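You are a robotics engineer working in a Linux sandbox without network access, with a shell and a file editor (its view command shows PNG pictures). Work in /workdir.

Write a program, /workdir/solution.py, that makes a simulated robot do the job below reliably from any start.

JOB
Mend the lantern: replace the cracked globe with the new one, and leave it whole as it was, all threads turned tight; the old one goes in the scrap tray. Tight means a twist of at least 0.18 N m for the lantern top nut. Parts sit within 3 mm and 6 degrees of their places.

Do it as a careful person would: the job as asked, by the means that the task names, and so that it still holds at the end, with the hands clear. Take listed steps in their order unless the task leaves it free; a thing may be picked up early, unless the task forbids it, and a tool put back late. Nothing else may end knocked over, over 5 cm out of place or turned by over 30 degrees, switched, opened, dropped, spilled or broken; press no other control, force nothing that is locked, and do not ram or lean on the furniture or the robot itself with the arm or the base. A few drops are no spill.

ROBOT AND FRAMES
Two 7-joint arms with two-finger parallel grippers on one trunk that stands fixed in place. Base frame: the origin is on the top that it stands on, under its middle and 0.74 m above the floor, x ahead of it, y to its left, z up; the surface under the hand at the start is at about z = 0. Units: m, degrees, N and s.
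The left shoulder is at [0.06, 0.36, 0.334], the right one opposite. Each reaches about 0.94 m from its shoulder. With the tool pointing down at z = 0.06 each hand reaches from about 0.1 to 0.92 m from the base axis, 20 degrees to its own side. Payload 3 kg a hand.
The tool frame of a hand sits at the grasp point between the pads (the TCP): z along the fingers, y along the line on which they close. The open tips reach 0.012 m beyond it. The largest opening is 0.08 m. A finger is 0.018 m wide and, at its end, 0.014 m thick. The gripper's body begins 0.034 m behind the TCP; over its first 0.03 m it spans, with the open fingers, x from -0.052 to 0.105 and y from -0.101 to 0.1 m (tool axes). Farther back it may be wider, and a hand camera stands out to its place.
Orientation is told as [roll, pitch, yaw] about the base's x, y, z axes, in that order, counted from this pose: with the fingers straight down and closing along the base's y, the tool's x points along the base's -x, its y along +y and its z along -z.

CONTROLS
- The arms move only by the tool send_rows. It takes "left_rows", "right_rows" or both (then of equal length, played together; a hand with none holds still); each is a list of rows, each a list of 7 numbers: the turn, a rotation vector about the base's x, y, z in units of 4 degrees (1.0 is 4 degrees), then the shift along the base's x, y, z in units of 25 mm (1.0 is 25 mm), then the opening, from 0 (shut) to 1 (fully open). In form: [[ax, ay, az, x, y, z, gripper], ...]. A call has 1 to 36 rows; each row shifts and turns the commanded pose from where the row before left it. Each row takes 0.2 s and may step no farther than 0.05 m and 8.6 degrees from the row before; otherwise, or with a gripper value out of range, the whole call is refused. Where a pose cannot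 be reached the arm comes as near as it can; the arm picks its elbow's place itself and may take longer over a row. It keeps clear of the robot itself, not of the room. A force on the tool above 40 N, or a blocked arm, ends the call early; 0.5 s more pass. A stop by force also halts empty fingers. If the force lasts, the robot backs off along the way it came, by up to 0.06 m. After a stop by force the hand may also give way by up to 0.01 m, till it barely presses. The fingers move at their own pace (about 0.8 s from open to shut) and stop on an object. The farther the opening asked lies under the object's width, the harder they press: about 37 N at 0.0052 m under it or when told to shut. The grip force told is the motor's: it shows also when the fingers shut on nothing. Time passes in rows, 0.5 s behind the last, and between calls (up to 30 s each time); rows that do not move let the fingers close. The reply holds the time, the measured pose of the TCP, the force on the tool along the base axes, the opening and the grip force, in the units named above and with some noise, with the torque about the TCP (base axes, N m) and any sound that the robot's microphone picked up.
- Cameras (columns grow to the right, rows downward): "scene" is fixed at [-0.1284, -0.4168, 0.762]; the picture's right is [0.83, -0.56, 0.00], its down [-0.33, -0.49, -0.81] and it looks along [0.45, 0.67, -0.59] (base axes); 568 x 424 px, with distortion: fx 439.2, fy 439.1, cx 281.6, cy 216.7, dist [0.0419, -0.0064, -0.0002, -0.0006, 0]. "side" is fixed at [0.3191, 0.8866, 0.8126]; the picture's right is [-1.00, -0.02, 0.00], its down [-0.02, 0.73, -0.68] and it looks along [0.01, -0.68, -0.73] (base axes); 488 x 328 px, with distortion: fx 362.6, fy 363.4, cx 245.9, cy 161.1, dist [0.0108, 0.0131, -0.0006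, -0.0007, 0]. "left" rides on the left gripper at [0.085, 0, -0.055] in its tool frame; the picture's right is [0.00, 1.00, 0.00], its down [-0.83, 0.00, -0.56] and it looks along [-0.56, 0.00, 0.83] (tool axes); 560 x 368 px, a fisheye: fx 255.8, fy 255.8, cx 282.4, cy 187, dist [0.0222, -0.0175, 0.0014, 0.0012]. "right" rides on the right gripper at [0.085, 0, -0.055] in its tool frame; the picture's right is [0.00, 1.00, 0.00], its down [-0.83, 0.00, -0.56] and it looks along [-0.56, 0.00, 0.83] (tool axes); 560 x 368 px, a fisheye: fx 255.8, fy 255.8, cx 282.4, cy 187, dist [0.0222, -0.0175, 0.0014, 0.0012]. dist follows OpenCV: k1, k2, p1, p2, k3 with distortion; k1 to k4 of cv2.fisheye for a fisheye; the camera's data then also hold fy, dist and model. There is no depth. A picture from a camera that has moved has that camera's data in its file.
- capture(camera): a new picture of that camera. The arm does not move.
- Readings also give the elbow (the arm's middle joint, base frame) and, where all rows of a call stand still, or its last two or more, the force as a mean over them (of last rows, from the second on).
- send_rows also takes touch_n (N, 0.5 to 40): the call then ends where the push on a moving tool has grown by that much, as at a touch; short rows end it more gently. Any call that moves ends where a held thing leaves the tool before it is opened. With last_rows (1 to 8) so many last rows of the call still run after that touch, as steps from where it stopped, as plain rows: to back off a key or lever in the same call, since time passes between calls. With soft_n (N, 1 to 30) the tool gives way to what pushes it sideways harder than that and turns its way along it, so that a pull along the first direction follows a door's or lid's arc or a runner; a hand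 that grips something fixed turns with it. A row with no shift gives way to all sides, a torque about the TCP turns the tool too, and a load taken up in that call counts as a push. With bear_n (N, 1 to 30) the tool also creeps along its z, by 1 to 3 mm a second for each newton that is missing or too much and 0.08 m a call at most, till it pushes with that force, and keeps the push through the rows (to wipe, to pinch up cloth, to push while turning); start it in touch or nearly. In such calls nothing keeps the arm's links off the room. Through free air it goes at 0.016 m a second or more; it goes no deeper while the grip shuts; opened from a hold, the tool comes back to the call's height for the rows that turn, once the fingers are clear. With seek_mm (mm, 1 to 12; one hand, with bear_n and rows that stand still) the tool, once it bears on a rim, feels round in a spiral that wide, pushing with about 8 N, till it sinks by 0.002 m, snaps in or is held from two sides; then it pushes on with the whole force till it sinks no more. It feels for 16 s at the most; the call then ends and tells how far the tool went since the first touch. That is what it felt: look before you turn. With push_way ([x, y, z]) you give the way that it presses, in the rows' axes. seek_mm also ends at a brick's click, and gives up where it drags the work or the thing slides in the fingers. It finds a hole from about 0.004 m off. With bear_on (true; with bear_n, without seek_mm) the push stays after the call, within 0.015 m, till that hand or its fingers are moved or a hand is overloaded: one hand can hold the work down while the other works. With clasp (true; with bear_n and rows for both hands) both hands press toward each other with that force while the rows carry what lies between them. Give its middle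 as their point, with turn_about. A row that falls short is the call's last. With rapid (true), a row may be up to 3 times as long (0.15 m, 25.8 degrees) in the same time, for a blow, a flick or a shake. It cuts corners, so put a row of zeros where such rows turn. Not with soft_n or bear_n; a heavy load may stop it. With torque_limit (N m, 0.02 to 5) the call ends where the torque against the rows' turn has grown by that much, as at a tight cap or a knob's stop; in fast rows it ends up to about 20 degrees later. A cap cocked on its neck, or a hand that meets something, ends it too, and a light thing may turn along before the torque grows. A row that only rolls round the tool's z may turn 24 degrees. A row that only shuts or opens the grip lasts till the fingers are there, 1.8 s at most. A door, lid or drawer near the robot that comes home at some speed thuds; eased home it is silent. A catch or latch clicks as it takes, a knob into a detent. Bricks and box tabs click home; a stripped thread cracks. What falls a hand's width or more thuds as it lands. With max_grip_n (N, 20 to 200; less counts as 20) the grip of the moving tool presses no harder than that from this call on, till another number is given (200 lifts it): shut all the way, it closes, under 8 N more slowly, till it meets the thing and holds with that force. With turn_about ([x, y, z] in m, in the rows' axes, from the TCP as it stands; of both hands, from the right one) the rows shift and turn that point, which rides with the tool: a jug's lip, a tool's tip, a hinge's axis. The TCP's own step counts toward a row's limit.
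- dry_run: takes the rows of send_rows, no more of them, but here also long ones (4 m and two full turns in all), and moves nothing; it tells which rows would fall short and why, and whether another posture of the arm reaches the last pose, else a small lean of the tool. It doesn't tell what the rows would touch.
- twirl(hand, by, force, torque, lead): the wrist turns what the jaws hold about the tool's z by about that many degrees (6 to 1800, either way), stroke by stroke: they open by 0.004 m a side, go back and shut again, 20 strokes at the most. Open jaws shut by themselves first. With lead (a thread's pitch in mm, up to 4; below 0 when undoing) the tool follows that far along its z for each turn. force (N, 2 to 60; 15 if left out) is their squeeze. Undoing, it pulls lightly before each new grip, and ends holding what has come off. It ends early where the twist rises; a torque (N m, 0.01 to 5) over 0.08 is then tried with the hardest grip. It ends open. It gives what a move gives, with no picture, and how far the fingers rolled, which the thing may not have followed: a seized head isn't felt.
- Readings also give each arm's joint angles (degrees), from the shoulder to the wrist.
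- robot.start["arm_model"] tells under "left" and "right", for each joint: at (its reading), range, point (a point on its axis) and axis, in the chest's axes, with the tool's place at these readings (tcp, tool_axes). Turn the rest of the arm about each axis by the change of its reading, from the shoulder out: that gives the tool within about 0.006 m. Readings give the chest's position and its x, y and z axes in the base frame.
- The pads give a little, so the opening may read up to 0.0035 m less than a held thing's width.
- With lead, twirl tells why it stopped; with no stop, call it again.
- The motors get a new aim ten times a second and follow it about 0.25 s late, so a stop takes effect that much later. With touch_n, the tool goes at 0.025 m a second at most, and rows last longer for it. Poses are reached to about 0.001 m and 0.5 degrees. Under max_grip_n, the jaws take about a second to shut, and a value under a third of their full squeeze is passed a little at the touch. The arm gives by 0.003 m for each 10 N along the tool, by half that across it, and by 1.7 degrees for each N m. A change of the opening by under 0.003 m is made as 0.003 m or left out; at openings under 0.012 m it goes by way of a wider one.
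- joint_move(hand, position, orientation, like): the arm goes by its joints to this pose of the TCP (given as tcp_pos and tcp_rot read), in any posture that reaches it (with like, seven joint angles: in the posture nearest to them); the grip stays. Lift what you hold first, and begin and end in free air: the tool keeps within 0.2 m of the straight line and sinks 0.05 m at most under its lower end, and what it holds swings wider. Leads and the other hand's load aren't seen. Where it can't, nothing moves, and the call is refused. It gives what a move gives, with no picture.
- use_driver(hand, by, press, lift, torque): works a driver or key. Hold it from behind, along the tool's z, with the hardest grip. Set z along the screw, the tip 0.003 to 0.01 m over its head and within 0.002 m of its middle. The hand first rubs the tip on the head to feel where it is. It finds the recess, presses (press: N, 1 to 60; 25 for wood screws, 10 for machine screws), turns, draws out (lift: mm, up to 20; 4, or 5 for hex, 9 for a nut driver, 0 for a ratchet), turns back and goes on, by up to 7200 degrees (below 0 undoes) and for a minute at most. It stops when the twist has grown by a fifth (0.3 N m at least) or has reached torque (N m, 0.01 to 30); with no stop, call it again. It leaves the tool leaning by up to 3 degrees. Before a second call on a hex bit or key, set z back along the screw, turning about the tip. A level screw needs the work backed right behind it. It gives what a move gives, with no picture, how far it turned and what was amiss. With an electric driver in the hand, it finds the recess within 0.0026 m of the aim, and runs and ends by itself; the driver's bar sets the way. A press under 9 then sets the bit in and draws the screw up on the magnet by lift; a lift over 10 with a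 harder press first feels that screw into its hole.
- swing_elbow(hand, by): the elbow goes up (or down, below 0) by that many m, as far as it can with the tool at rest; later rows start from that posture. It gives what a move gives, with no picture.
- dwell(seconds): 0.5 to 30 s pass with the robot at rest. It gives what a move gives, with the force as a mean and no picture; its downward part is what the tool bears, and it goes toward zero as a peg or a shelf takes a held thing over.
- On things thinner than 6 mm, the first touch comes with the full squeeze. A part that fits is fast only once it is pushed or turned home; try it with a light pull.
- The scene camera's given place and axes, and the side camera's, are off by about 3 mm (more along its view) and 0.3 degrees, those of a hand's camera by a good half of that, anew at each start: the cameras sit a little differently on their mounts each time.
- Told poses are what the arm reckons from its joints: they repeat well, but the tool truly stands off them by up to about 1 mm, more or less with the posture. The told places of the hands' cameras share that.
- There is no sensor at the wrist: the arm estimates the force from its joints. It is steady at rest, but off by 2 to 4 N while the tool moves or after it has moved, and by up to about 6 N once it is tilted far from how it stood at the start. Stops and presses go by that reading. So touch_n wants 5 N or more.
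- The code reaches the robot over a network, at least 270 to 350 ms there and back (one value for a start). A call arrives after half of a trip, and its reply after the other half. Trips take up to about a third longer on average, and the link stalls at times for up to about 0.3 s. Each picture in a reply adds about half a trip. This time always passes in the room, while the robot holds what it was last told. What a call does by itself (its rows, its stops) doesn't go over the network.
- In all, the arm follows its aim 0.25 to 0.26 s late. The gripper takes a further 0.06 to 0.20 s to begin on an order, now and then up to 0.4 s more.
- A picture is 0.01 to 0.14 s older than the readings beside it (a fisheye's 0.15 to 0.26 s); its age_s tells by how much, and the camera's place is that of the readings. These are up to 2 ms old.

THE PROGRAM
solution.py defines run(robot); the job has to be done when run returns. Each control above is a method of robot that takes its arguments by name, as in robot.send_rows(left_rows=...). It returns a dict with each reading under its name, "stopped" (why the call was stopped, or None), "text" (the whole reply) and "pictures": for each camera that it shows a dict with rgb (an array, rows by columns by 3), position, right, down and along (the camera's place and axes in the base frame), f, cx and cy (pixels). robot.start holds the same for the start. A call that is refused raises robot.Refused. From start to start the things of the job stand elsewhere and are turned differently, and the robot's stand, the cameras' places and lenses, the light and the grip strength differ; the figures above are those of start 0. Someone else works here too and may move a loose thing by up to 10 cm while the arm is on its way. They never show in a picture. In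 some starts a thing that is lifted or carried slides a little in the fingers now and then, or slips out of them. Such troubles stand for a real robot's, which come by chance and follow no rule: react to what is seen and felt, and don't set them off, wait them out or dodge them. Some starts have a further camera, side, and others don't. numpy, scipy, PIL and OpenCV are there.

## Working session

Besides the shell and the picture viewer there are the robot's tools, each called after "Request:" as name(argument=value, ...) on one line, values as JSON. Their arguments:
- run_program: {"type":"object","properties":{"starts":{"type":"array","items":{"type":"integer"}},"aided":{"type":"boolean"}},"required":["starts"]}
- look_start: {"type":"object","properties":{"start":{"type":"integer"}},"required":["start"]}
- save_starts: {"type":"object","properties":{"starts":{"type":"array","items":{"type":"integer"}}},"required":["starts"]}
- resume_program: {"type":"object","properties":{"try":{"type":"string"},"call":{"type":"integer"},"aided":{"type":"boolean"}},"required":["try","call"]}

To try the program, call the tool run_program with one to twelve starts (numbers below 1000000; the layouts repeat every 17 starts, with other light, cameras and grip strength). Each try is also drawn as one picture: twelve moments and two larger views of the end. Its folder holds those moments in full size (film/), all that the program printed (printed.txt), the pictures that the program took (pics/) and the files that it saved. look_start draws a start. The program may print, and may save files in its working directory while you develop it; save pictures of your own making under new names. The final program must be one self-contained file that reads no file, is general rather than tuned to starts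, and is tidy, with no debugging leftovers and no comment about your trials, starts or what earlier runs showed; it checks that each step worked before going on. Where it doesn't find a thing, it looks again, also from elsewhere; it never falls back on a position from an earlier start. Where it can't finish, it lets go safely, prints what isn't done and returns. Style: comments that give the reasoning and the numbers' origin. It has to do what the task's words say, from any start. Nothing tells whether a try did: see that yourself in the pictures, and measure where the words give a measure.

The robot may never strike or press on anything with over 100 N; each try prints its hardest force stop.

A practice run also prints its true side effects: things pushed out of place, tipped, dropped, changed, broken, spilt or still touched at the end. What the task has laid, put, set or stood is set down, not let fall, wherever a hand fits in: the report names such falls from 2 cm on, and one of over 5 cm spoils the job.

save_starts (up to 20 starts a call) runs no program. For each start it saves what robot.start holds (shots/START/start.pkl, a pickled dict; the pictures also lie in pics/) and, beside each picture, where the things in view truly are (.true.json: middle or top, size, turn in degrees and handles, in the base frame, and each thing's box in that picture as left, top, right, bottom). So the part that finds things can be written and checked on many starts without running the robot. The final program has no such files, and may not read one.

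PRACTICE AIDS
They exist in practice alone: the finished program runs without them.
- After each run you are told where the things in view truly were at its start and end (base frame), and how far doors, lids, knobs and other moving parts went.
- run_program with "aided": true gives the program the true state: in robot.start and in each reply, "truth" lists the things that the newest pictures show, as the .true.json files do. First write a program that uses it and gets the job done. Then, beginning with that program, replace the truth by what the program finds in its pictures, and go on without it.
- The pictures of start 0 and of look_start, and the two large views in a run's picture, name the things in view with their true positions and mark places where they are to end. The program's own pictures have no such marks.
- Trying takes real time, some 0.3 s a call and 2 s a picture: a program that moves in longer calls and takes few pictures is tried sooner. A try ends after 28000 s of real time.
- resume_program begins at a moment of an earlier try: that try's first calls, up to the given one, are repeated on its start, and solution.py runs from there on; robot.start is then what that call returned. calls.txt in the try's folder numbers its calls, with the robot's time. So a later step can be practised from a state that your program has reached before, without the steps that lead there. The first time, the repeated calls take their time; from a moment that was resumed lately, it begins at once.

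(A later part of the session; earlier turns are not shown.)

View /workdir/runs/048_start1049/film.png

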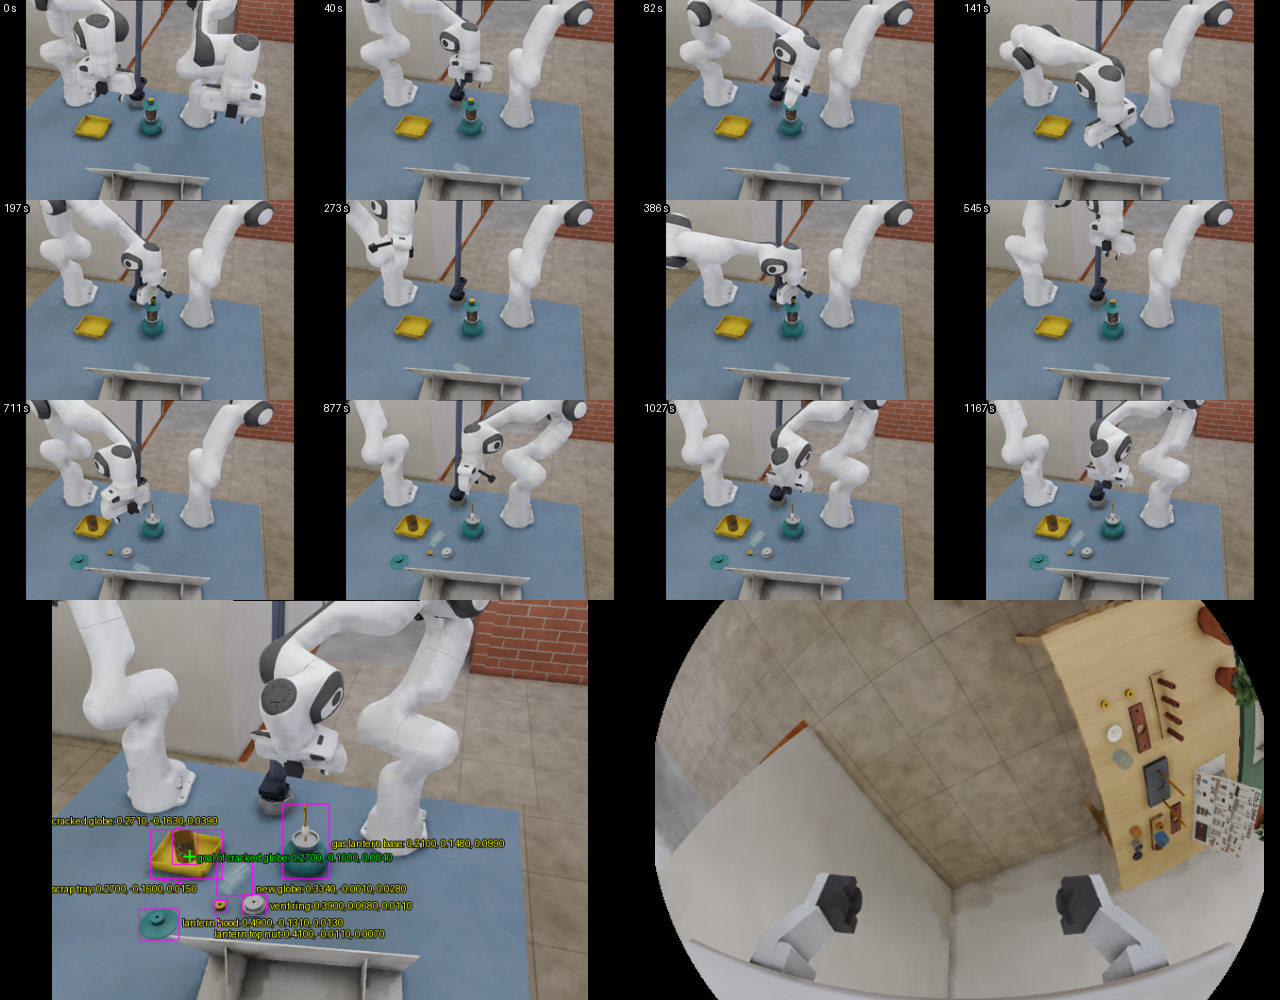

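```bash
cd /workdir; cat src/f_sight.py src/c_search.py
```

```text
RESTING = [0.01, 0.01, 0.6 * MM, 0, 0, 0]   # a fit's slack for a thing on its support; z for the arm's own error
ROLLING = [0.01, 0.01, 0.6 * MM, 0, 0, 0.25]   # for a tube on its side, which may also point anywhere
PROPPED = [0.01, 0.01, 8 * MM, 0.25, 0.25, 0]   # for a flat part that has fallen onto something
ON_ROD = [0.3 * MM, 0.3 * MM, 4 * MM, 0, 0, 0]   # for a part whose hole runs up and down the rod
AROUND = [0 * UP] + [5 * MM * level(heading) for heading in (0, 90, 180, 270)]

# What each thing looks like from above, as (cue, height, inner and outer radius, weight).
LOOKS = {
    "base": [("teal", 0.04, 0.04, 0.055, 1.0), ("teal", 0.03, 0.07, 0.08, -0.5)],
    "nut": [("yellow", 0.012, 0, 0.011, 1.0), ("yellow", 0.012, 0.025, 0.035, -1.0)],
    "hood": [("teal", 0.006, 0.008, 0.04, 1.0), ("teal", 0.006, 0.05, 0.06, -1.0)],
    "ring": [("grey", 0.021, 0.005, 0.02, 1.0), ("grey", 0.012, 0.04, 0.05, -1.0)],
    "old globe": [("soot", 0.035, 0, 0.026, 1.0), ("soot", 0.035, 0.06, 0.07, -1.0)],
    "new globe": [("line", 0.07, 0.0255, 0.028, 1.0), ("line", 0.07, 0, 0.021, -0.7),
                  ("line", 0.07, 0.033, 0.04, -0.5)],
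    "lying globe": [("glass", 0.028, 0, 0.026, 1.0), ("glass", 0.028, 0.05, 0.06, -1.0)],
}
# Where to look from, as (bearing, distance): the first four cover the middle of the table.
STATIONS = [(30, 0.51), (50, 0.4), (62, 0.6), (47, 0.67), (0, 0.4), (0, 0.65), (28, 0.76), (-30, 0.45), (80, 0.42)]
# Close looks at the lantern, as (height, twist, slant); the first, high one shows what stands round it.
ROUND_LANTERN = [(0.29, 0, 0), (0.245, -115, 0), (0.25, -45, 35), (0.24, -25, 0), (0.24, 65, 0), (0.24, 135, 0),
                 (0.25, 95, 30)]


class Lookout(Bench):
    """Finding things, and keeping track of them."""

    def __init__(self, robot):
        super().__init__(robot)
        self.overview = []   # the first pictures of the whole table

    def look(self):
        view = self.arm.look()
        self.room.carve(view)
        return view

    def in_the_way(self, *but):
        return self.bodies(*but) + ([self.load] if self.held else [])

    @property
    def lantern(self):
        return self.things["base"].foot

    def lantern_parts(self):
        """What a fit of the lantern goes by: not the nut, whose height varies, nor a globe, which has play."""
        return ["base"] + [name for name in self.stack if name in ("ring", "hood")]

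    def shift_lantern(self, foot):
        shift = foot - self.lantern
        for name in ["base", *self.stack]:
            self.things[name] = self.things[name].shifted(shift)

    def seat_of(self, name):
        return self.lantern + PARTS[name].seat * UP

    def seated(self, name):
        return resting(name, self.seat_of(name))

    def in_tray(self, place):
        """Whether a place is over the tray's floor, however the tray is turned."""
        return "tray" in self.things and np.linalg.norm((place - self.things["tray"].foot)[:2]) < 0.06

    def survey(self):
        """Look the table over with both hands' cameras, and find the lantern and the tray."""
        for picture in self.robot.start["pictures"].values():
            if picture.get("model") != "fisheye":
                self.room.carve(View(picture))
        self.go(*self.arm.station(-15, 0.42, 0.42))
        views = [self.look()]
        self.change_arms()
        self.stack = ["old globe", *MENDED[1:]]
        self.things["base"] = Body(BASE, 0 * UP)
        self.things.update({name: self.seated(name) for name in self.stack})
        self.find("base", views)
        self.find("tray", views)
        self.overview = views

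    def tour(self, poses):
        """Pictures from those of these poses that the hand can get to."""
        for pose in poses:
            if self.rate(pose, 0, self.arm.opening) > 0 and self.go(*pose):
                yield self.look()

    def look_round(self, place):
        """Pictures of a place from four sides, from just above the tallest thing."""
        over = np.r_[place[:2], Room.TALLEST + 0.025]
        headings = self.arm.bearing(over) + self.arm.mid_twist + np.array([-135, -45, 45, 135])
        return self.tour([(over - 0.08 * level(heading), tool_axes(heading)) for heading in headings])

    def find(self, name, views):
        """Find a thing anywhere, in the last five of these pictures; station after station adds one."""
        stations = self.tour([self.arm.station(*station) for station in STATIONS])
        while len(views) < 5 or not self.spot(name, views[-5:], Plan(), afar=True):
            views.append(next(stations, None))
            if views[-1] is None:
                raise NoWay(f"the {name} is nowhere to be seen")
        self.room.forget(self.things[name].middle, self.things[name].shape.radius + 0.02)

    def search(self):
        """Find the missing thing: near where it last was, or else anywhere on the table."""
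        last = self.things[self.missing].middle
        views = list(self.look_round(last))
        if not (views and self.spot(self.missing, views, Plan(last, 0.2))):
            self.find(self.missing, [])
        self.missing = None

    def slid(self, name, views, bodies):
        """These guesses at a part, each slid onto the edges near it; the likeliest first."""
        scans = [scan(views, body, self.in_the_way(name)) for body in bodies]
        return [body for _, body in sorted(scans, key=lambda one: -one[0])]

    def guesses(self, name, views, plan):
        """Where and how a thing may be, as (bodies, slack) to fit. Its colours place it well on the
        bare table, but up to 20 mm off if it is see-through or stands next to something."""
        def places(look):
            return [place + TRAY_FLOOR * self.in_tray(place) * UP
                    for _, place in plan.peaks(plan.score(views, LOOKS[look]), 0.3)]

        if name == "base":
            parts = [self.things[part] for part in self.lantern_parts()]
            return [([body.shifted(place - self.lantern) for body in parts], RESTING) for place in places(name)]
        guesses = []
        for shape in [PARTS[name].shape] + [UPTURNED_RING] * (name == "ring"):
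            standing = [Body(shape, place) for place in places(name)]
            guesses += [([body], RESTING) for body in standing + self.slid(name, views, standing)[:2]]
            if name in ("ring", "hood"):
                guesses += [([body.shifted(lift * MM * UP)], PROPPED) for body in standing[:2] for lift in (6, 18)]
        if "globe" in name:
            lying = [resting(name, place, heading) for heading in range(0, 180, 12)
                     for place in places("lying globe" if name == "new globe" else name)[:3]]
            guesses += [([body], ROLLING) for body in self.slid(name, views, lying)[:4]]
        last = self.things.get(name)   # a slip is noticed up to 0.1 m farther along the hand's way
        if last and np.linalg.norm((last.foot - self.lantern)[:2]) < 0.12 and all(
                PARTS[part].seat < PARTS[name].seat for part in self.stack if part != name):
            dropped_on = self.seated(name).shifted(THREAD_LENGTH * UP * (name == "nut"))
            guesses.append(([dropped_on], RESTING if "globe" in name else ON_ROD))
        return guesses

    def spot(self, name, views, plan, afar=False):
        """Look for a thing on a part of the table; gives whether it was found. Clutter reaches
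        a weight of about 1.5 at most, so what shows only faintly from afar gets a closer look."""
        if name == "tray":
            middle = find_tray(views)
            if middle is not None:
                self.things[name] = Body(TRAY, middle)
            return middle is not None
        others = self.in_the_way(name, *(["base", *self.stack] if name == "base" else []))
        fits = []
        for bodies, slack in self.guesses(name, views, plan):
            one = fit(views, bodies, slack, others=others, reaches=(12, 8, 4, 2.5, 2))
            # What comes out level is fitted better as resting. Heights come out up to 3 mm too low, not more.
            if one.body.propped == (slack is PROPPED) and one.body.hull()[:, 2].min() > -6 * MM:
                fits.append(one)
        if name != "base":   # a part is either beside the lantern, or on it and no lower than its seat
            fits = [one for one in fits if np.linalg.norm((one.body.middle - self.lantern)[:2]) > BASE.radius
                    or one.body.foot[2] > PARTS[name].seat - 2.5 * MM]
        # In full view the ring's right way up fits better by 0.2 or more; in doubt it is taken as upright.
        found = max(fits, key=lambda one: (min(one.weight, 2), one.share - 0.1 * (one.body.shape is UPTURNED_RING)),
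                    default=None)
        if found and afar and 0.8 < found.weight < 3:
            return self.spot(name, views + list(self.look_round(found.body.middle)), Plan(found.body.middle, 0.1))
        if found is None or found.weight < 2:
            return False
        if name == "base":
            self.shift_lantern(found.body.foot)
        else:
            dropped_on = bool(found.body.middle[2] > 0.08)
            self.askew = dropped_on or (self.askew and name not in self.stack)   # it may have caught on an edge
            self.things[name] = found.body
            self.stack = [part for part in self.stack if part != name] + [name] * dropped_on
        return True

    def lose(self, name):
        self.missing = name
        raise Unfinished(f"the {name} is not where it was")

    def sight_lantern(self, view):
        names = self.lantern_parts()
        found = best_fit([view], [self.things[name].shifted(-self.lantern[2] * UP) for name in names], RESTING, AROUND,
                         others=self.in_the_way(*names), reaches=(12, 6, 3, 2))
        if not found.sure():
            self.lose("base")
        self.shift_lantern(found.body.foot)

    def sight(self, name, view, slack=RESTING):
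        """Fit a part anew, near where it should be. Streaks in a lying globe's glass would catch
        a wide search for edges, so there the outline is first slid into place as a whole."""
        body, shifts, reaches = self.things[name], np.array(AROUND), (12, 6, 3, 2)
        if body.propped:
            slack = np.multiply(PROPPED, 0.2)   # one picture tells its height and lean less well than four did
        elif body.lying:
            turned = [resting(name, body.sole, heading_of(body.axis) + degrees) for degrees in range(-6, 7, 3)]
            body, slack, shifts, reaches = self.slid(name, [view], turned)[0], ROLLING, 0.4 * shifts, reaches[1:]
        found = best_fit([view], [body], slack, shifts, others=self.in_the_way(name), reaches=reaches)
        if not found.sure(0.4 if body.shape.clear else 0.55):   # a pale line is lost against anything pale
            self.lose(name)
        self.things[name] = found.body
        return found.body

    def calibrate(self):
        """Find how the working hand's camera truly sits. Seen from all sides and at a slant, the
        lantern only stands in one and the same place if the camera's error is allowed for."""
        arm = self.arm
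        middle = arm.bearing(self.lantern) + arm.mid_twist
        views = list(self.tour([(self.lantern + height * UP, tool_axes(middle + twist, slant))
                                for height, twist, slant in ROUND_LANTERN]))
        if len(views) < 3:
            raise NoWay("the hand cannot get round the lantern")
        names = self.lantern_parts()
        found = fit(views, [self.things[name] for name in names], RESTING, others=self.in_the_way(*names),
                    reaches=(12, 8, 4, 2.5, 2, 2), mount=arm.mount)
        if not found.sure():
            arm.mount.error = np.zeros(6)
            self.lose("base")
        arm.mount.known = True
        self.shift_lantern(found.body.foot)
def ramp(value, start, end):
    """0 at start, 1 at end, linear between."""
    return np.clip((value - start) / (end - start), 0, 1).astype(np.float32)


def colours(view):
    """Maps (0 to 1) of what each pixel looks like.

    Colours are taken as log(red/green) and log(blue/green) against the blue table in the same
    picture, which cancels shade, exposure and colour cast. The table scatters by about 0.03;
    teal lies near (-0.4, -0.15), yellow near (0.35, -1), grey near (0.2, -0.15), the sooty
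    globe near (0.4, -0.35) and glass seen through both walls near (0.07, -0.1).
    """
    if view.colours is None:
        logs = np.log(cv2.GaussianBlur(view.rgb, (0, 0), 1.0) + 4)
        red, blue, bright = logs[..., 0] - logs[..., 1], logs[..., 2] - logs[..., 1], logs[..., 1]
        top = np.stack(np.meshgrid(np.arange(0.1, 0.8, 0.01), np.arange(-0.5, 0.5, 0.01), [0.0]), -1)
        pixels = view.project(top.reshape(-1, 3))
        u, v = pixels[view.shows(pixels)].astype(int).T
        usual = np.column_stack([red[v, u], blue[v, u], bright[v, u]])
        usual = usual[(usual[:, 1] - usual[:, 0] > 0.15) & (usual[:, 0] > -0.45) & (usual[:, 1] > 0.02)]
        table = np.median(usual, 0) if len(usual) > 30 else (-0.2, 0.15, 4.8)
        red, blue, bright = red - table[0], blue - table[1], bright - table[2]
        # A pale line: bright against both sides, in whichever direction it runs.
        grey = np.log(view.rgb @ np.float32([0.5, 0.4, 0.1]) + 4)
        xx, yy, xy = (ndimage.gaussian_filter(grey, 1.2, order=o) for o in ((0, 2), (2, 0), (1, 1)))
        ridge = np.hypot((xx - yy) / 2, xy) - (xx + yy) / 2
        bluish = ramp(red, 0.14, 0.10) * ramp(red, -0.16, -0.12) * ramp(bright, -0.9, -0.6)
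        view.colours = {
            "table": bluish * ramp(np.abs(blue - 0.025), 0.10, 0.07) * ramp(red, 0.09, 0.06),
            "teal": ramp(red, -0.08, -0.16) * ramp(blue, -0.02, -0.07),
            "yellow": ramp(blue, -0.4, -0.55) * ramp(red, 0.05, 0.15) * ramp(red + 0.5 * blue, 0.25, 0.1),
            "grey": ramp(red, 0.08, 0.13) * ramp(red, 0.38, 0.3) * ramp(blue, -0.36, -0.28),
            "soot": ramp(red, 0.1, 0.2) * ramp(blue, -0.08, -0.15) * ramp(bright, 0.1, -0.15),
            "glass": bluish * ramp(blue, -0.03, -0.06) * ramp(bright, -0.1, 0.05),
            "line": ramp(ridge, 0.004, 0.016) * cv2.erode(bluish, np.ones((3, 3))),
        }
    return view.colours


class Plan:
    """A square grid on the table, for looking at pictures as if from straight above."""

    def __init__(self, centre=(0.4, 0.0), half=0.65, cell=2.5 * MM):
        steps = np.arange(-half, half + cell / 2, cell)
        self.cell = cell
        self.xy = np.stack(np.meshgrid(centre[0] + steps, centre[1] + steps, indexing="ij"), -1)

    def points(self, height):
        return np.concatenate([self.xy, np.full_like(self.xy[..., :1], height)], -1)

    def lay_out(self, view, cue, height):
        """The cue as it lies on the level plane at this height, and where that plane shows."""
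        pixels = view.project(self.points(height))
        shown = view.shows(pixels)
        return sample(colours(view)[cue], pixels) * shown, shown.astype(np.float32)

    def ring_mean(self, image, inner, outer):
        """For each cell, the image's mean between two radii round it."""
        steps = np.arange(-int(outer / self.cell) - 1, int(outer / self.cell) + 2) * self.cell
        radius = np.hypot(*np.meshgrid(steps, steps))
        kernel = ramp(radius, outer + self.cell / 2, outer - self.cell / 2)
        if inner > 0:
            kernel *= ramp(radius, inner - self.cell / 2, inner + self.cell / 2)
        return cv2.filter2D(image, -1, kernel / kernel.sum(), borderType=cv2.BORDER_CONSTANT)

    def score(self, views, pattern):
        """How well each cell matches a pattern of (cue, height, inner, outer radius, weight).

        The better half of the views that show a cell count, so a thing may be hidden in some.
        """
        scores = []
        for view in views:
            total, laid = 0.0, {}
            for cue, height, inner, outer, weight in pattern:
                if (cue, height) not in laid:
                    laid[cue, height] = self.lay_out(view, cue, height)
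                total = total + weight * self.ring_mean(laid[cue, height][0], inner, outer)
            shown = np.min([shown for _, shown in laid.values()], 0)
            scores.append(np.where(shown > 0, total, -9.0))
        scores = -np.sort(-np.array(scores), 0)
        counted = np.maximum(((scores > -9).sum(0) + 1) // 2, 1)
        return np.take_along_axis(np.cumsum(scores, 0), counted[None] - 1, 0)[0] / counted

    def peaks(self, score, least, most=4):
        """The best places as (score, point on the table), at least 25 mm apart."""
        score, found = score.copy(), []
        while len(found) < most and score.max() > least:
            cell = np.unravel_index(score.argmax(), score.shape)
            found.append((score[cell], np.r_[self.xy[cell], 0.0]))
            score[np.linalg.norm(self.xy - self.xy[cell], axis=-1) < 25 * MM] = -9
        return found


def find_tray(views):
    """The middle of the scrap tray (yellow, 150 x 130 mm, its rim 30 mm high), or None. At the
    rim's height every view shows it whole, with some outer wall added on the near side; what
    most views agree on is the rim's rectangle."""
    plan = Plan()
    laid = [plan.lay_out(view, "yellow", 0.03) for view in views]
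    agreed = sum(image for image, _ in laid) > 0.55 * np.maximum(sum(shown for _, shown in laid), 1)
    labels, count = ndimage.label(ndimage.binary_fill_holes(ndimage.binary_opening(agreed, iterations=2)))
    best, least = None, 0.05
    for label in range(1, count + 1):
        (x, y), sides, _ = cv2.minAreaRect(plan.xy[labels == label].astype(np.float32))
        misfit = abs(max(sides) - 0.15) + abs(min(sides) - 0.13)
        if misfit < least:
            best, least = np.array([x, y, 0.0]), misfit
    return best


class Room:
    """Where the space over the table is free, by carving: whatever a camera sees the bare
    table through is empty, and the rest, up to TALLEST, counts as solid."""

    CELL = 0.0125
    TALLEST = 0.28   # the leaflet, the tallest thing on the table, is 0.265 m high

    def __init__(self):
        self.corner = np.array([-0.2, -0.75, 2 * MM])
        shape = (96, 121, 32)
        self.points = self.corner + self.CELL * np.stack(np.indices(shape), -1)
        self.solid = self.points[..., 2] < self.TALLEST
        self.gaps = None

    def carve(self, view):
        table = cv2.erode(colours(view)["table"], np.ones((3, 3)))
        points = self.points[self.solid]
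        pixels = view.project(points)
        empty = view.shows(pixels) & (sample(table, pixels) > 0.8)
        empty[empty] = ~view.behind_hand(points[empty])
        self.solid[self.solid] = ~empty
        self.gaps = None

    def forget(self, middle, radius):
        """Clear the column over a thing that is kept track of by itself."""
        self.solid[np.linalg.norm(self.points[..., :2] - middle[:2], axis=-1) < radius] = False
        self.gaps = None

    def gap(self, points):
        """The distance from these points to anything solid."""
        if self.gaps is None:
            # Things stand on the table and overhang their foot by 45 degrees and 50 mm at
            # most (a plant's leaves); what floats beyond is only space that no picture covered.
            standing = self.solid & ndimage.binary_dilation(self.solid[..., 0], iterations=4)[..., None]
            for layer in range(1, standing.shape[2]):
                standing[..., layer] &= ndimage.binary_dilation(standing[..., layer - 1], np.ones((3, 3)))
            self.gaps = (ndimage.distance_transform_edt(~standing) - 0.5) * self.CELL
        cells = np.moveaxis((points - self.corner) / self.CELL, -1, 0)
        above = np.maximum(points[..., 2] - self.points[0, 0, -1, 2], 0)
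        return ndimage.map_coordinates(self.gaps, cells, order=1, mode="nearest") + above
```

```bash
cd /workdir; cat src/a_geo.py src/b_vision.py
```

```text
"""Mend the gas lantern: undo the top nut, lift off the hood, the vent ring and the cracked globe,
stand that in the scrap tray, build the lantern up again round the new globe and tighten the nut.

One arm does the work while the other keeps out of its way. The parts are solids of revolution:
each is found by its colour and then placed to a fraction of a millimetre by fitting its outline
to the hand camera's pictures. Lengths are in metres and angles in degrees, unless noted.
"""
import cv2
import numpy as np
from scipy import ndimage
from scipy.spatial.transform import Rotation

MM = 0.001
UP = np.array([0.0, 0.0, 1.0])
FINGERS_DOWN = np.diag([-1.0, 1.0, -1.0])   # the tool's axes at roll = pitch = yaw = 0


def turn(vector):
    """The rotation matrix of a rotation vector (radians)."""
    return cv2.Rodrigues(np.asarray(vector, float))[0]


def turn_between(start, end):
    """The rotation vector (radians, base axes) that takes one set of axes to another."""
    return Rotation.from_matrix(end @ start.T).as_rotvec()


def unit(vector):
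    return vector / max(np.linalg.norm(vector), 1e-12)


def level(heading):
    """The level unit vector with this heading (degrees from the base's x)."""
    return np.array([np.cos(np.radians(heading)), np.sin(np.radians(heading)), 0.0])


def heading_of(vector):
    return np.degrees(np.arctan2(vector[1], vector[0]))


def degrees_between(a, b):
    return np.degrees(np.arccos(np.clip(unit(a) @ unit(b), -1, 1)))


def tool_axes(heading, slant=0.0):
    """Fingers down and the hand camera facing the heading; a slant leans the back of the
    hand that way, which brings the camera over the TCP (straight above it at 57 degrees)."""
    return turn(np.radians(heading) * UP) @ turn([0, np.radians(slant), 0]) @ FINGERS_DOWN


def axes_along(axis):
    """Any right-handed axes whose z is the given one."""
    x = unit(np.cross([0.0, 1.0, 0.0] if abs(axis[1]) < 0.9 else UP, axis))
    return np.column_stack([x, np.cross(axis, x), axis])


class Shape:
    """A solid of revolution. Sizes are given in mm as (radius, height over its foot).

    outline: its outer profile, bottom to top.  rims: circles that show as sharp edges.
    walls: (radius, from, to) of cylinders whose outline shows.  lines: circles that show
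    as a thin pale line (the end of a glass tube).  bore: the radius of a hollow middle.
    """

    def __init__(self, outline, rims=(), walls=(), lines=(), bore=0.0, clear=False):
        self.r, self.z = np.array(outline, float).T * MM
        self.z = self.z + 1e-7 * np.arange(len(self.z))   # np.interp wants rising heights
        self.rims, self.walls, self.lines = (np.array(x, float) * MM for x in (rims, walls, lines))
        self.bore, self.clear = bore * MM, clear
        self.radius, self.height = self.r.max(), self.z[-1]

    def radius_at(self, z):
        return np.interp(z, self.z, self.r, left=-1.0, right=-1.0)


class Body:
    """A shape at a place: the middle of its foot, and its axis."""

    def __init__(self, shape, foot, axis=UP):
        self.shape, self.foot, self.axis = shape, np.array(foot, float), unit(np.array(axis, float))

    def at(self, height):
        return self.foot + height * self.axis

    @property
    def middle(self):
        return self.at(self.shape.height / 2)

    @property
    def lean(self):
        return degrees_between(self.axis, UP)

    @property
    def lying(self):
        return self.lean > 45

    @property
    def propped(self):
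        """Whether it rests with one side on something else."""
        return 4 < self.lean <= 45

    @property
    def sole(self):
        """The middle of what it rests on, standing or lying."""
        return self.middle - self.shape.radius * UP if self.lying else self.foot

    def shifted(self, shift):
        return Body(self.shape, self.foot + shift, self.axis)

    def seen_from(self, origin, axes):
        return Body(self.shape, axes.T @ (self.foot - origin), axes.T @ self.axis)

    def carried_to(self, origin, axes):
        return Body(self.shape, origin + axes @ self.foot, axes @ self.axis)

    def cylindrical(self, points):
        offset = points - self.foot
        z = offset @ self.axis
        return np.sqrt(np.maximum((offset * offset).sum(-1) - z * z, 0)), z

    def gap(self, points):
        """The distance from these points to the body's outer hull; 0 inside it."""
        r, z = self.cylindrical(points)
        heights = np.union1d(self.shape.z, np.arange(0, self.shape.height, 3 * MM))
        beside = np.maximum(r[..., None] - self.shape.radius_at(heights), 0)
        return np.hypot(beside, z[..., None] - heights).min(-1)

    def hull(self):
        """Points round the body's outer profile."""
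        a = np.linspace(0, 2 * np.pi, 10, False)
        rings = [np.column_stack([r * np.cos(a), r * np.sin(a), 0 * a + z]) for r, z in zip(self.shape.r, self.shape.z)]
        return self.foot + np.concatenate(rings) @ axes_along(self.axis).T


# The parts' sizes, measured in close pictures taken with the hand camera from many sides.
NUT = Shape([(12.85, 0), (12.85, 12.6), (12, 13)], walls=[(13, 1, 12)],
            rims=[(12.85, 0.1), (13, 12.6), (4.4, 13)])
HOOD = Shape([(43.9, 0), (43.9, 2.1), (15.9, 11), (15.9, 24.4), (15, 25)], walls=[(16, 13, 24)],
             rims=[(43.9, 2.1), (15.9, 11), (16.1, 24.4), (3.45, 25.1)])
RING = Shape([(24.5, 0), (24.5, 6), (29, 6), (29, 9), (22, 9), (22, 21)], walls=[(22, 10, 20)],
             rims=[(29, 9.2), (22, 21.2), (3.4, 21.2)])
UPTURNED_RING = Shape([(22, 0), (22, 12), (29, 12), (29, 15), (24, 15), (24, 21)], rims=[(29, 15), (24, 21)])
NEW_GLOBE = Shape([(28, 0), (28, 70)], lines=[(26.9, 70.2)], bore=25.5, clear=True)
OLD_GLOBE = Shape([(28, 0), (28, 70)], rims=[(28, 70), (25.7, 70)], walls=[(28, 8, 68)], bore=25.5)
LYING_GLOBE = Shape([(28, 0), (28, 70)], rims=[(28, 0), (28, 70)], walls=[(28, 4, 66)], bore=25.5)   # either one
SOLID_GLOBE = Shape([(30, 0), (30, 70)])   # for what a globe hides, with a margin
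BASE = Shape([(60.5, 0), (60.5, 34.4), (50.5, 47.5), (13, 56), (13, 73), (34.3, 73), (34.3, 83), (3, 83), (3, 197)],
             rims=[(60.6, 34.4), (50.5, 47.6), (34.4, 83.2), (31.1, 83)], walls=[(3, 150, 195)])
TRAY = Shape([(100, 0), (100, 30)], clear=True)   # the circle round it; it hides nothing
ROD_TOP = BASE.height
TRAY_FLOOR = 4 * MM
THREAD_LENGTH = 6 * MM   # how far over its seat the nut rests before its thread has taken


class Part:
    """A part of the lantern: its shape, the height of its foot in the whole lantern, and how it
    is held: the TCP's height over its foot and its width there (all mm), the hand's slant
    (degrees) and the most that the fingers may squeeze (N; 200 is no limit)."""

    def __init__(self, shape, seat, grip, width, slant=0.0, force=200):
        self.shape, self.seat, self.grip, self.width = shape, seat * MM, grip * MM, width * MM
        self.slant, self.force = slant, force


# The fingertips, 12 mm beyond the TCP, stay some 2 mm over whatever lies under them. The ring is
# held a little higher, or the rod would meet the palm. The rod stands 50 mm out of a globe, so
# a globe is held at a slant that lets the rod pass the palm, and, being glass, gently.
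PARTS = {
    "nut": Part(NUT, 187, 13.7, 25),
    "hood": Part(HOOD, 162, 25.2, 32),
    "ring": Part(RING, 141, 24.5, 44),
    "old globe": Part(OLD_GLOBE, 77, 58, 56, slant=45, force=20),
    "new globe": Part(NEW_GLOBE, 77, 58, 56, slant=45, force=20),
}
UPTURNED = Part(UPTURNED_RING, 141, 20, 58)   # a ring that has fallen on its head is held by its flange
MENDED = ["new globe", "ring", "hood", "nut"]   # bottom to top, as the leaflet lists them


def resting(name, place, heading=None):
    """A part on the level support at this place: upright, or a globe on its side along a heading."""
    if heading is None:
        return Body(PARTS[name].shape, place)
    axis = level(heading)
    return Body(LYING_GLOBE, place + LYING_GLOBE.radius * UP - LYING_GLOBE.height / 2 * axis, axis)
class Mount:
    """How far a camera sits off its told place: a shift and a turn in its own axes."""

    def __init__(self):
        self.error = np.zeros(6)
        self.known = False


class View:
    """A picture with its camera; for a hand camera also the hand's (place, axes, opening)."""

    def __init__(self, picture, mount=None, hand=None):
        self.rgb = np.asarray(picture["rgb"], np.float32)
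        self.told_place = np.array(picture["position"], float)
        told = np.column_stack([picture[k] for k in ("right", "down", "along")])
        self.told_axes = Rotation.from_matrix(told).as_matrix()
        self.focal = np.array([picture["f"], picture.get("fy", picture["f"])], float)
        self.centre = np.array([picture["cx"], picture["cy"]], float)
        self.dist = np.r_[np.array(picture.get("dist", ()), float), np.zeros(5)]
        self.fisheye = picture.get("model") == "fisheye"
        self.mount, self.hand = mount or Mount(), hand
        self.colours = self.slopes = None

    def pose(self, nudge=0.0):
        error = self.mount.error + nudge
        return self.told_place + self.told_axes @ error[:3], self.told_axes @ turn(error[3:])

    def project(self, points, nudge=0.0):
        """Pixels of points in the base frame; far off the picture for those behind the camera."""
        place, axes = self.pose(nudge)
        x, y, z = np.moveaxis((points - place) @ axes, -1, 0)
        k = self.dist
        if self.fisheye:
            r = np.maximum(np.hypot(x, y), 1e-9)
            angle = np.minimum(np.arctan2(r, z), 1.5)
            a = angle * angle
            scale = angle * (1 + a * (k[0] + a * (k[1] + a * (k[2] + a * k[3])))) / r
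            u, v = x * scale, y * scale
        else:
            z = np.maximum(z, 0.5 * np.hypot(x, y) + 1e-6)
            x, y = x / z, y / z
            a = x * x + y * y
            scale = 1 + a * (k[0] + a * (k[1] + a * k[4]))
            u = x * scale + 2 * k[2] * x * y + k[3] * (a + 2 * x * x)
            v = y * scale + k[2] * (a + 2 * y * y) + 2 * k[3] * x * y
        return np.stack([u, v], -1) * self.focal + self.centre

    def shows(self, pixels, border=3):
        """Which pixels lie in the picture (a fisheye's is black beyond 62 degrees)."""
        rows, columns = self.rgb.shape[:2]
        u, v = pixels[..., 0], pixels[..., 1]
        inside = (u > border) & (u < columns - 1 - border) & (v > border) & (v < rows - 1 - border)
        if self.fisheye:
            inside &= np.linalg.norm(pixels - self.centre, axis=-1) < 0.5 * columns - 8 - border
        return inside

    def behind_hand(self, points):
        """Which points the hand itself hides or holds between its pads."""
        if self.hand is None:
            return np.zeros(points.shape[:-1], bool)
        tcp, axes, opening = self.hand
        eye = (self.pose()[0] - tcp) @ axes
        way = (points - tcp) @ axes - eye
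        way = np.where(np.abs(way) < 1e-9, 1e-9, way)
        half = opening / 2
        boxes = [((-24 * MM, -0.11, -0.1), (24 * MM, 0.11, -32 * MM))]
        for side in (-1, 1):   # pad and shank of each finger, 1.5 mm too large all round
            boxes.append(((-10.5 * MM, side * (half - 1.5 * MM), -7 * MM),
                          (10.5 * MM, side * (half + 17 * MM), 13.5 * MM)))
            boxes.append(((-12 * MM, side * (half + 6 * MM), -34 * MM),
                          (12 * MM, side * (half + 30 * MM), -2 * MM)))
        hidden = np.zeros(points.shape[:-1], bool)
        for corners in boxes:
            a, b = ((np.array(corner) - eye) / way for corner in corners)
            enter, leave = np.minimum(a, b).max(-1), np.maximum(a, b).min(-1)
            hidden |= (enter < leave) & (enter < 1) & (leave > 0)
        return hidden

    def visible(self, points, bodies=()):
        """Which points are in the picture and hidden neither by the hand nor by these bodies."""
        seen = self.shows(self.project(points)) & ~self.behind_hand(points)
        way = self.pose()[0] - points
        steps = (0.7 + 150 * np.linspace(0, 1, 60) ** 2) * MM
        sight = points[:, None] + steps[:, None] * way[:, None]
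        for body in bodies:
            if not body.shape.clear:
                r, z = body.cylindrical(sight)
                seen &= ~((r < body.shape.radius_at(z) - 0.15 * MM) & (r > body.shape.bore)).any(1)
        return seen


def sample(image, pixels, how=cv2.INTER_LINEAR):
    """The image's values at an array of pixels."""
    flat = pixels.reshape(-1, 2).astype(np.float32)
    count = len(flat)
    flat = np.concatenate([flat, np.zeros((1000 - count % 1000, 2), np.float32)]).reshape(-1, 1000, 2)
    values = cv2.remap(image, flat, None, how, borderMode=cv2.BORDER_REPLICATE)
    return values.reshape((-1,) + image.shape[2:])[:count].reshape(pixels.shape[:-1] + image.shape[2:])


def outline_points(view, body, bodies=(), spacing=3.0):
    """Points on the body's visible edges, about `spacing` pixels apart: their places, the
    edges' directions, and for pale lines their width in pixels (0 for plain edges)."""
    shape, axes = body.shape, axes_along(body.axis)
    eye = (view.pose()[0] - body.foot) @ axes
    per_metre = view.focal[0] / np.linalg.norm(eye - [0, 0, shape.height / 2])
    points, ways, widths = [], [], []
    circles = [(r, z, 0.0) for r, z in shape.rims] + [(r, z, 2.4 * MM * per_metre) for r, z in shape.lines]
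    for r, z, width in circles:
        a = np.linspace(0, 2 * np.pi, int(np.clip(2 * np.pi * r * per_metre / spacing, 12, 120)), False)
        points.append(np.column_stack([r * np.cos(a), r * np.sin(a), np.full_like(a, z)]))
        ways.append(np.column_stack([-np.sin(a), np.cos(a), 0 * a]))
        widths.append(np.full_like(a, width))
    aside = np.hypot(eye[0], eye[1])
    for r, low, high in shape.walls:
        if aside > 1.5 * r:
            length = (high - low) * per_metre * aside / np.linalg.norm(eye - [0, 0, high])
            z = np.linspace(low, high, int(np.clip(length / spacing, 2, 40)))
            for a in np.arctan2(eye[1], eye[0]) + np.arccos(r / aside) * np.array([-1, 1]):
                points.append(np.column_stack([0 * z + r * np.cos(a), 0 * z + r * np.sin(a), z]))
                ways.append(np.tile(UP, (len(z), 1)))
                widths.append(0 * z)
    points = body.foot + np.concatenate(points) @ axes.T
    seen = view.visible(points, [body, *bodies])
    return points[seen], (np.concatenate(ways) @ axes.T)[seen], np.concatenate(widths)[seen]


def in_picture(view, points, ways):
    """The pixels of points on an edge, and the edge's directions in the picture."""
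    pixels = view.project(points)
    along = view.project(points + 0.1 * MM * ways) - pixels
    return pixels, along / np.maximum(np.linalg.norm(along, axis=1, keepdims=True), 1e-9)


def find_edges(view, points, ways, widths, reach):
    """Search across each expected edge, `reach` pixels to either side.

    Gives the pixels found, the directions searched in, and the contrast there (grey levels).
    """
    pixels, along = in_picture(view, points, ways)
    across = along[:, ::-1] * [-1, 1]
    step = 0.5
    offsets = np.arange(-reach - 6, reach + 6.1, step)
    line = pixels[:, None] + offsets[:, None] * across[:, None]
    profile = sum(sample(view.rgb, line + s * along[:, None], cv2.INTER_CUBIC) for s in (-1, 0, 1)) / 3
    # Both filters are scaled so that a sharp step or line gives about its own contrast.
    response = 4 * np.linalg.norm(ndimage.gaussian_filter1d(profile, 0.7 / step, 1, order=1), axis=2)
    for width in np.unique(widths[widths > 0]):
        sigma = max(0.9, 0.45 * width) / step
        ridge = -ndimage.gaussian_filter1d(profile[widths == width] @ [0.5, 0.4, 0.1], sigma, 1, order=2)
        response[widths == width] = 3 * sigma ** 2 * np.maximum(ridge, 0)
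    peaks = np.zeros_like(response)
    inner = response[:, 1:-1]
    peaks[:, 1:-1] = inner * ((inner >= response[:, :-2]) & (inner > response[:, 2:]))
    # A near edge is preferred to a stronger one farther off.
    worth = np.sqrt(peaks) * np.exp(-(offsets / reach) ** 2) * (np.abs(offsets) <= reach)
    best = np.clip(worth.argmax(1), 1, len(offsets) - 2)
    index = np.arange(len(points))
    before, top, after = (response[index, best + i] for i in (-1, 0, 1))
    between = np.clip(0.5 * (before - after) / np.minimum(before - 2 * top + after, -1e-6), -0.5, 0.5)
    found = pixels + (offsets[best] + step * between)[:, None] * across
    return found, across, top * (worth[index, best] > 0)


class Fit:
    """What a fit gave: the bodies, the share of their visible edges found in place, how many
    edge points there were, and the pose's standard deviations."""

    def __init__(self, bodies, share, count, spread):
        self.bodies, self.body = bodies, bodies[0]
        self.share, self.count, self.spread = share, count, spread

    @property
    def weight(self):
        """The evidence for it: among clutter a wrong fit finds some 40 % of its edges by chance."""
        return (self.share - 0.4) * np.sqrt(self.count) * (self.count > 30)

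    def sure(self, share=0.55):
        return self.share > share and self.count > 30


def fit(views, bodies, slack, frame=np.eye(3), others=(), reaches=(8, 4, 2.5, 2), mount=None):
    """Move the bodies, as one, until their edges lie on those in the views.

    slack: how far they may shift along (m) and turn about (radians) the frame's axes, as
    standard deviations. With a mount given, the camera's error is solved for as well.
    """
    # The task gives the mount's error as about 1.6 mm (more along the view) and 0.17 degrees.
    camera_slack = [2 * MM, 2 * MM, 3 * MM, 0.004, 0.004, 0.004] if mount else [0] * 6
    slack = np.r_[slack, camera_slack].astype(float)
    free = np.flatnonzero(slack > 0)
    pivot = bodies[0].middle
    total = np.r_[np.zeros(6), mount.error if mount else np.zeros(6)]

    def moved(points, change):
        return pivot + frame @ change[:3] + (points - pivot) @ turn(frame @ change[3:6]).T

    for reach in reaches:
        edges = []
        for view in views:
            parts = [outline_points(view, body, [*bodies, *others]) for body in bodies]
            points, ways, widths = (np.concatenate(x) for x in zip(*parts))
            if len(points):
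                edges.append((view, points, *find_edges(view, points, ways, widths, reach)))
        if not edges:
            return Fit(bodies, 0.0, 0, slack)

        def misses(change):
            return np.concatenate([((view.project(moved(points, change), change[6:]) - found) * across).sum(1)
                                   for view, points, found, across, _ in edges])

        contrast = np.concatenate([edge[4] for edge in edges])
        trust = np.clip((contrast - 3) / 9, 0, 1)   # grain alone gives some 3 grey levels
        change = np.zeros(12)
        miss = misses(change)
        slopes = np.column_stack([(misses(1e-5 * np.eye(12)[i]) - miss) / 1e-5 for i in free])
        for scale in reach * np.array([0.8, 0.5, 0.35, 0.25, 0.25]):
            # Neighbouring points err alike, so each counts as good to 0.7 px only.
            weight = trust / (1 + ((miss + slopes @ change[free]) / scale) ** 2) ** 2 / 0.7 ** 2
            normal = slopes.T @ (weight[:, None] * slopes) + np.diag(slack[free] ** -2.0)
            change[free] = -np.linalg.solve(normal, slopes.T @ (weight * miss) + total[free] / slack[free] ** 2)
        miss = miss + slopes @ change[free]
        bodies = [Body(b.shape, moved(b.foot, change), turn(frame @ change[3:6]) @ b.axis) for b in bodies]
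        pivot = bodies[0].middle
        total += change
        if mount:
            mount.error = total[6:].copy()
    spread = np.zeros(12)
    spread[free] = np.sqrt(np.diag(np.linalg.inv(normal)))
    return Fit(bodies, np.mean((np.abs(miss) < 0.8) & (contrast > 6)), len(miss), spread)


def best_fit(views, bodies, slack, shifts, **options):
    """An edge can settle on its neighbour's, so the fit is begun from several places, until
    one finds 70 % of the edges (a right fit finds 60 to 95 %, a wrong one under 40 %)."""
    best = None
    for shift in shifts:
        found = fit(views, [body.shifted(shift) for body in bodies], slack, **options)
        if best is None or found.share > best.share:
            best = found
        if best.share > 0.7:
            break
    return best


def scan(views, body, others=()):
    """Slide a body over the table, up to 36 mm each way, to where most of its outline lies on edges
    that run the right way. Gives that share and the body there, as a start for a fit."""
    steps = np.arange(-12, 13) * 3 * MM
    shifts = np.stack(np.meshgrid(steps, steps, [0.0]), -1).reshape(-1, 3)
    votes = [np.zeros((len(shifts), 20))]   # so that a handful of points cannot win
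    for view in views:
        if view.slopes is None:
            u, v = (ndimage.gaussian_filter(view.rgb, (0.8, 0.8, 0), order=o) for o in ((0, 1, 0), (1, 0, 0)))
            view.slopes = cv2.GaussianBlur(np.dstack([(u * u - v * v).sum(2), (2 * u * v).sum(2)]), (0, 0), 1.0)
        points, ways, _ = outline_points(view, body, others, spacing=5.0)
        if len(points):
            x, y = in_picture(view, points, ways)[1].T
            slopes = sample(view.slopes, view.project(points + shifts[:, None]))
            across = slopes[..., 0] * (y * y - x * x) - slopes[..., 1] * 2 * x * y
            votes.append(np.sqrt(np.clip(across / 16, 0, 1)))   # full marks at 4 grey levels per pixel
    shares = np.hstack(votes).mean(1)
    return shares.max(), body.shifted(shifts[shares.argmax()])
```

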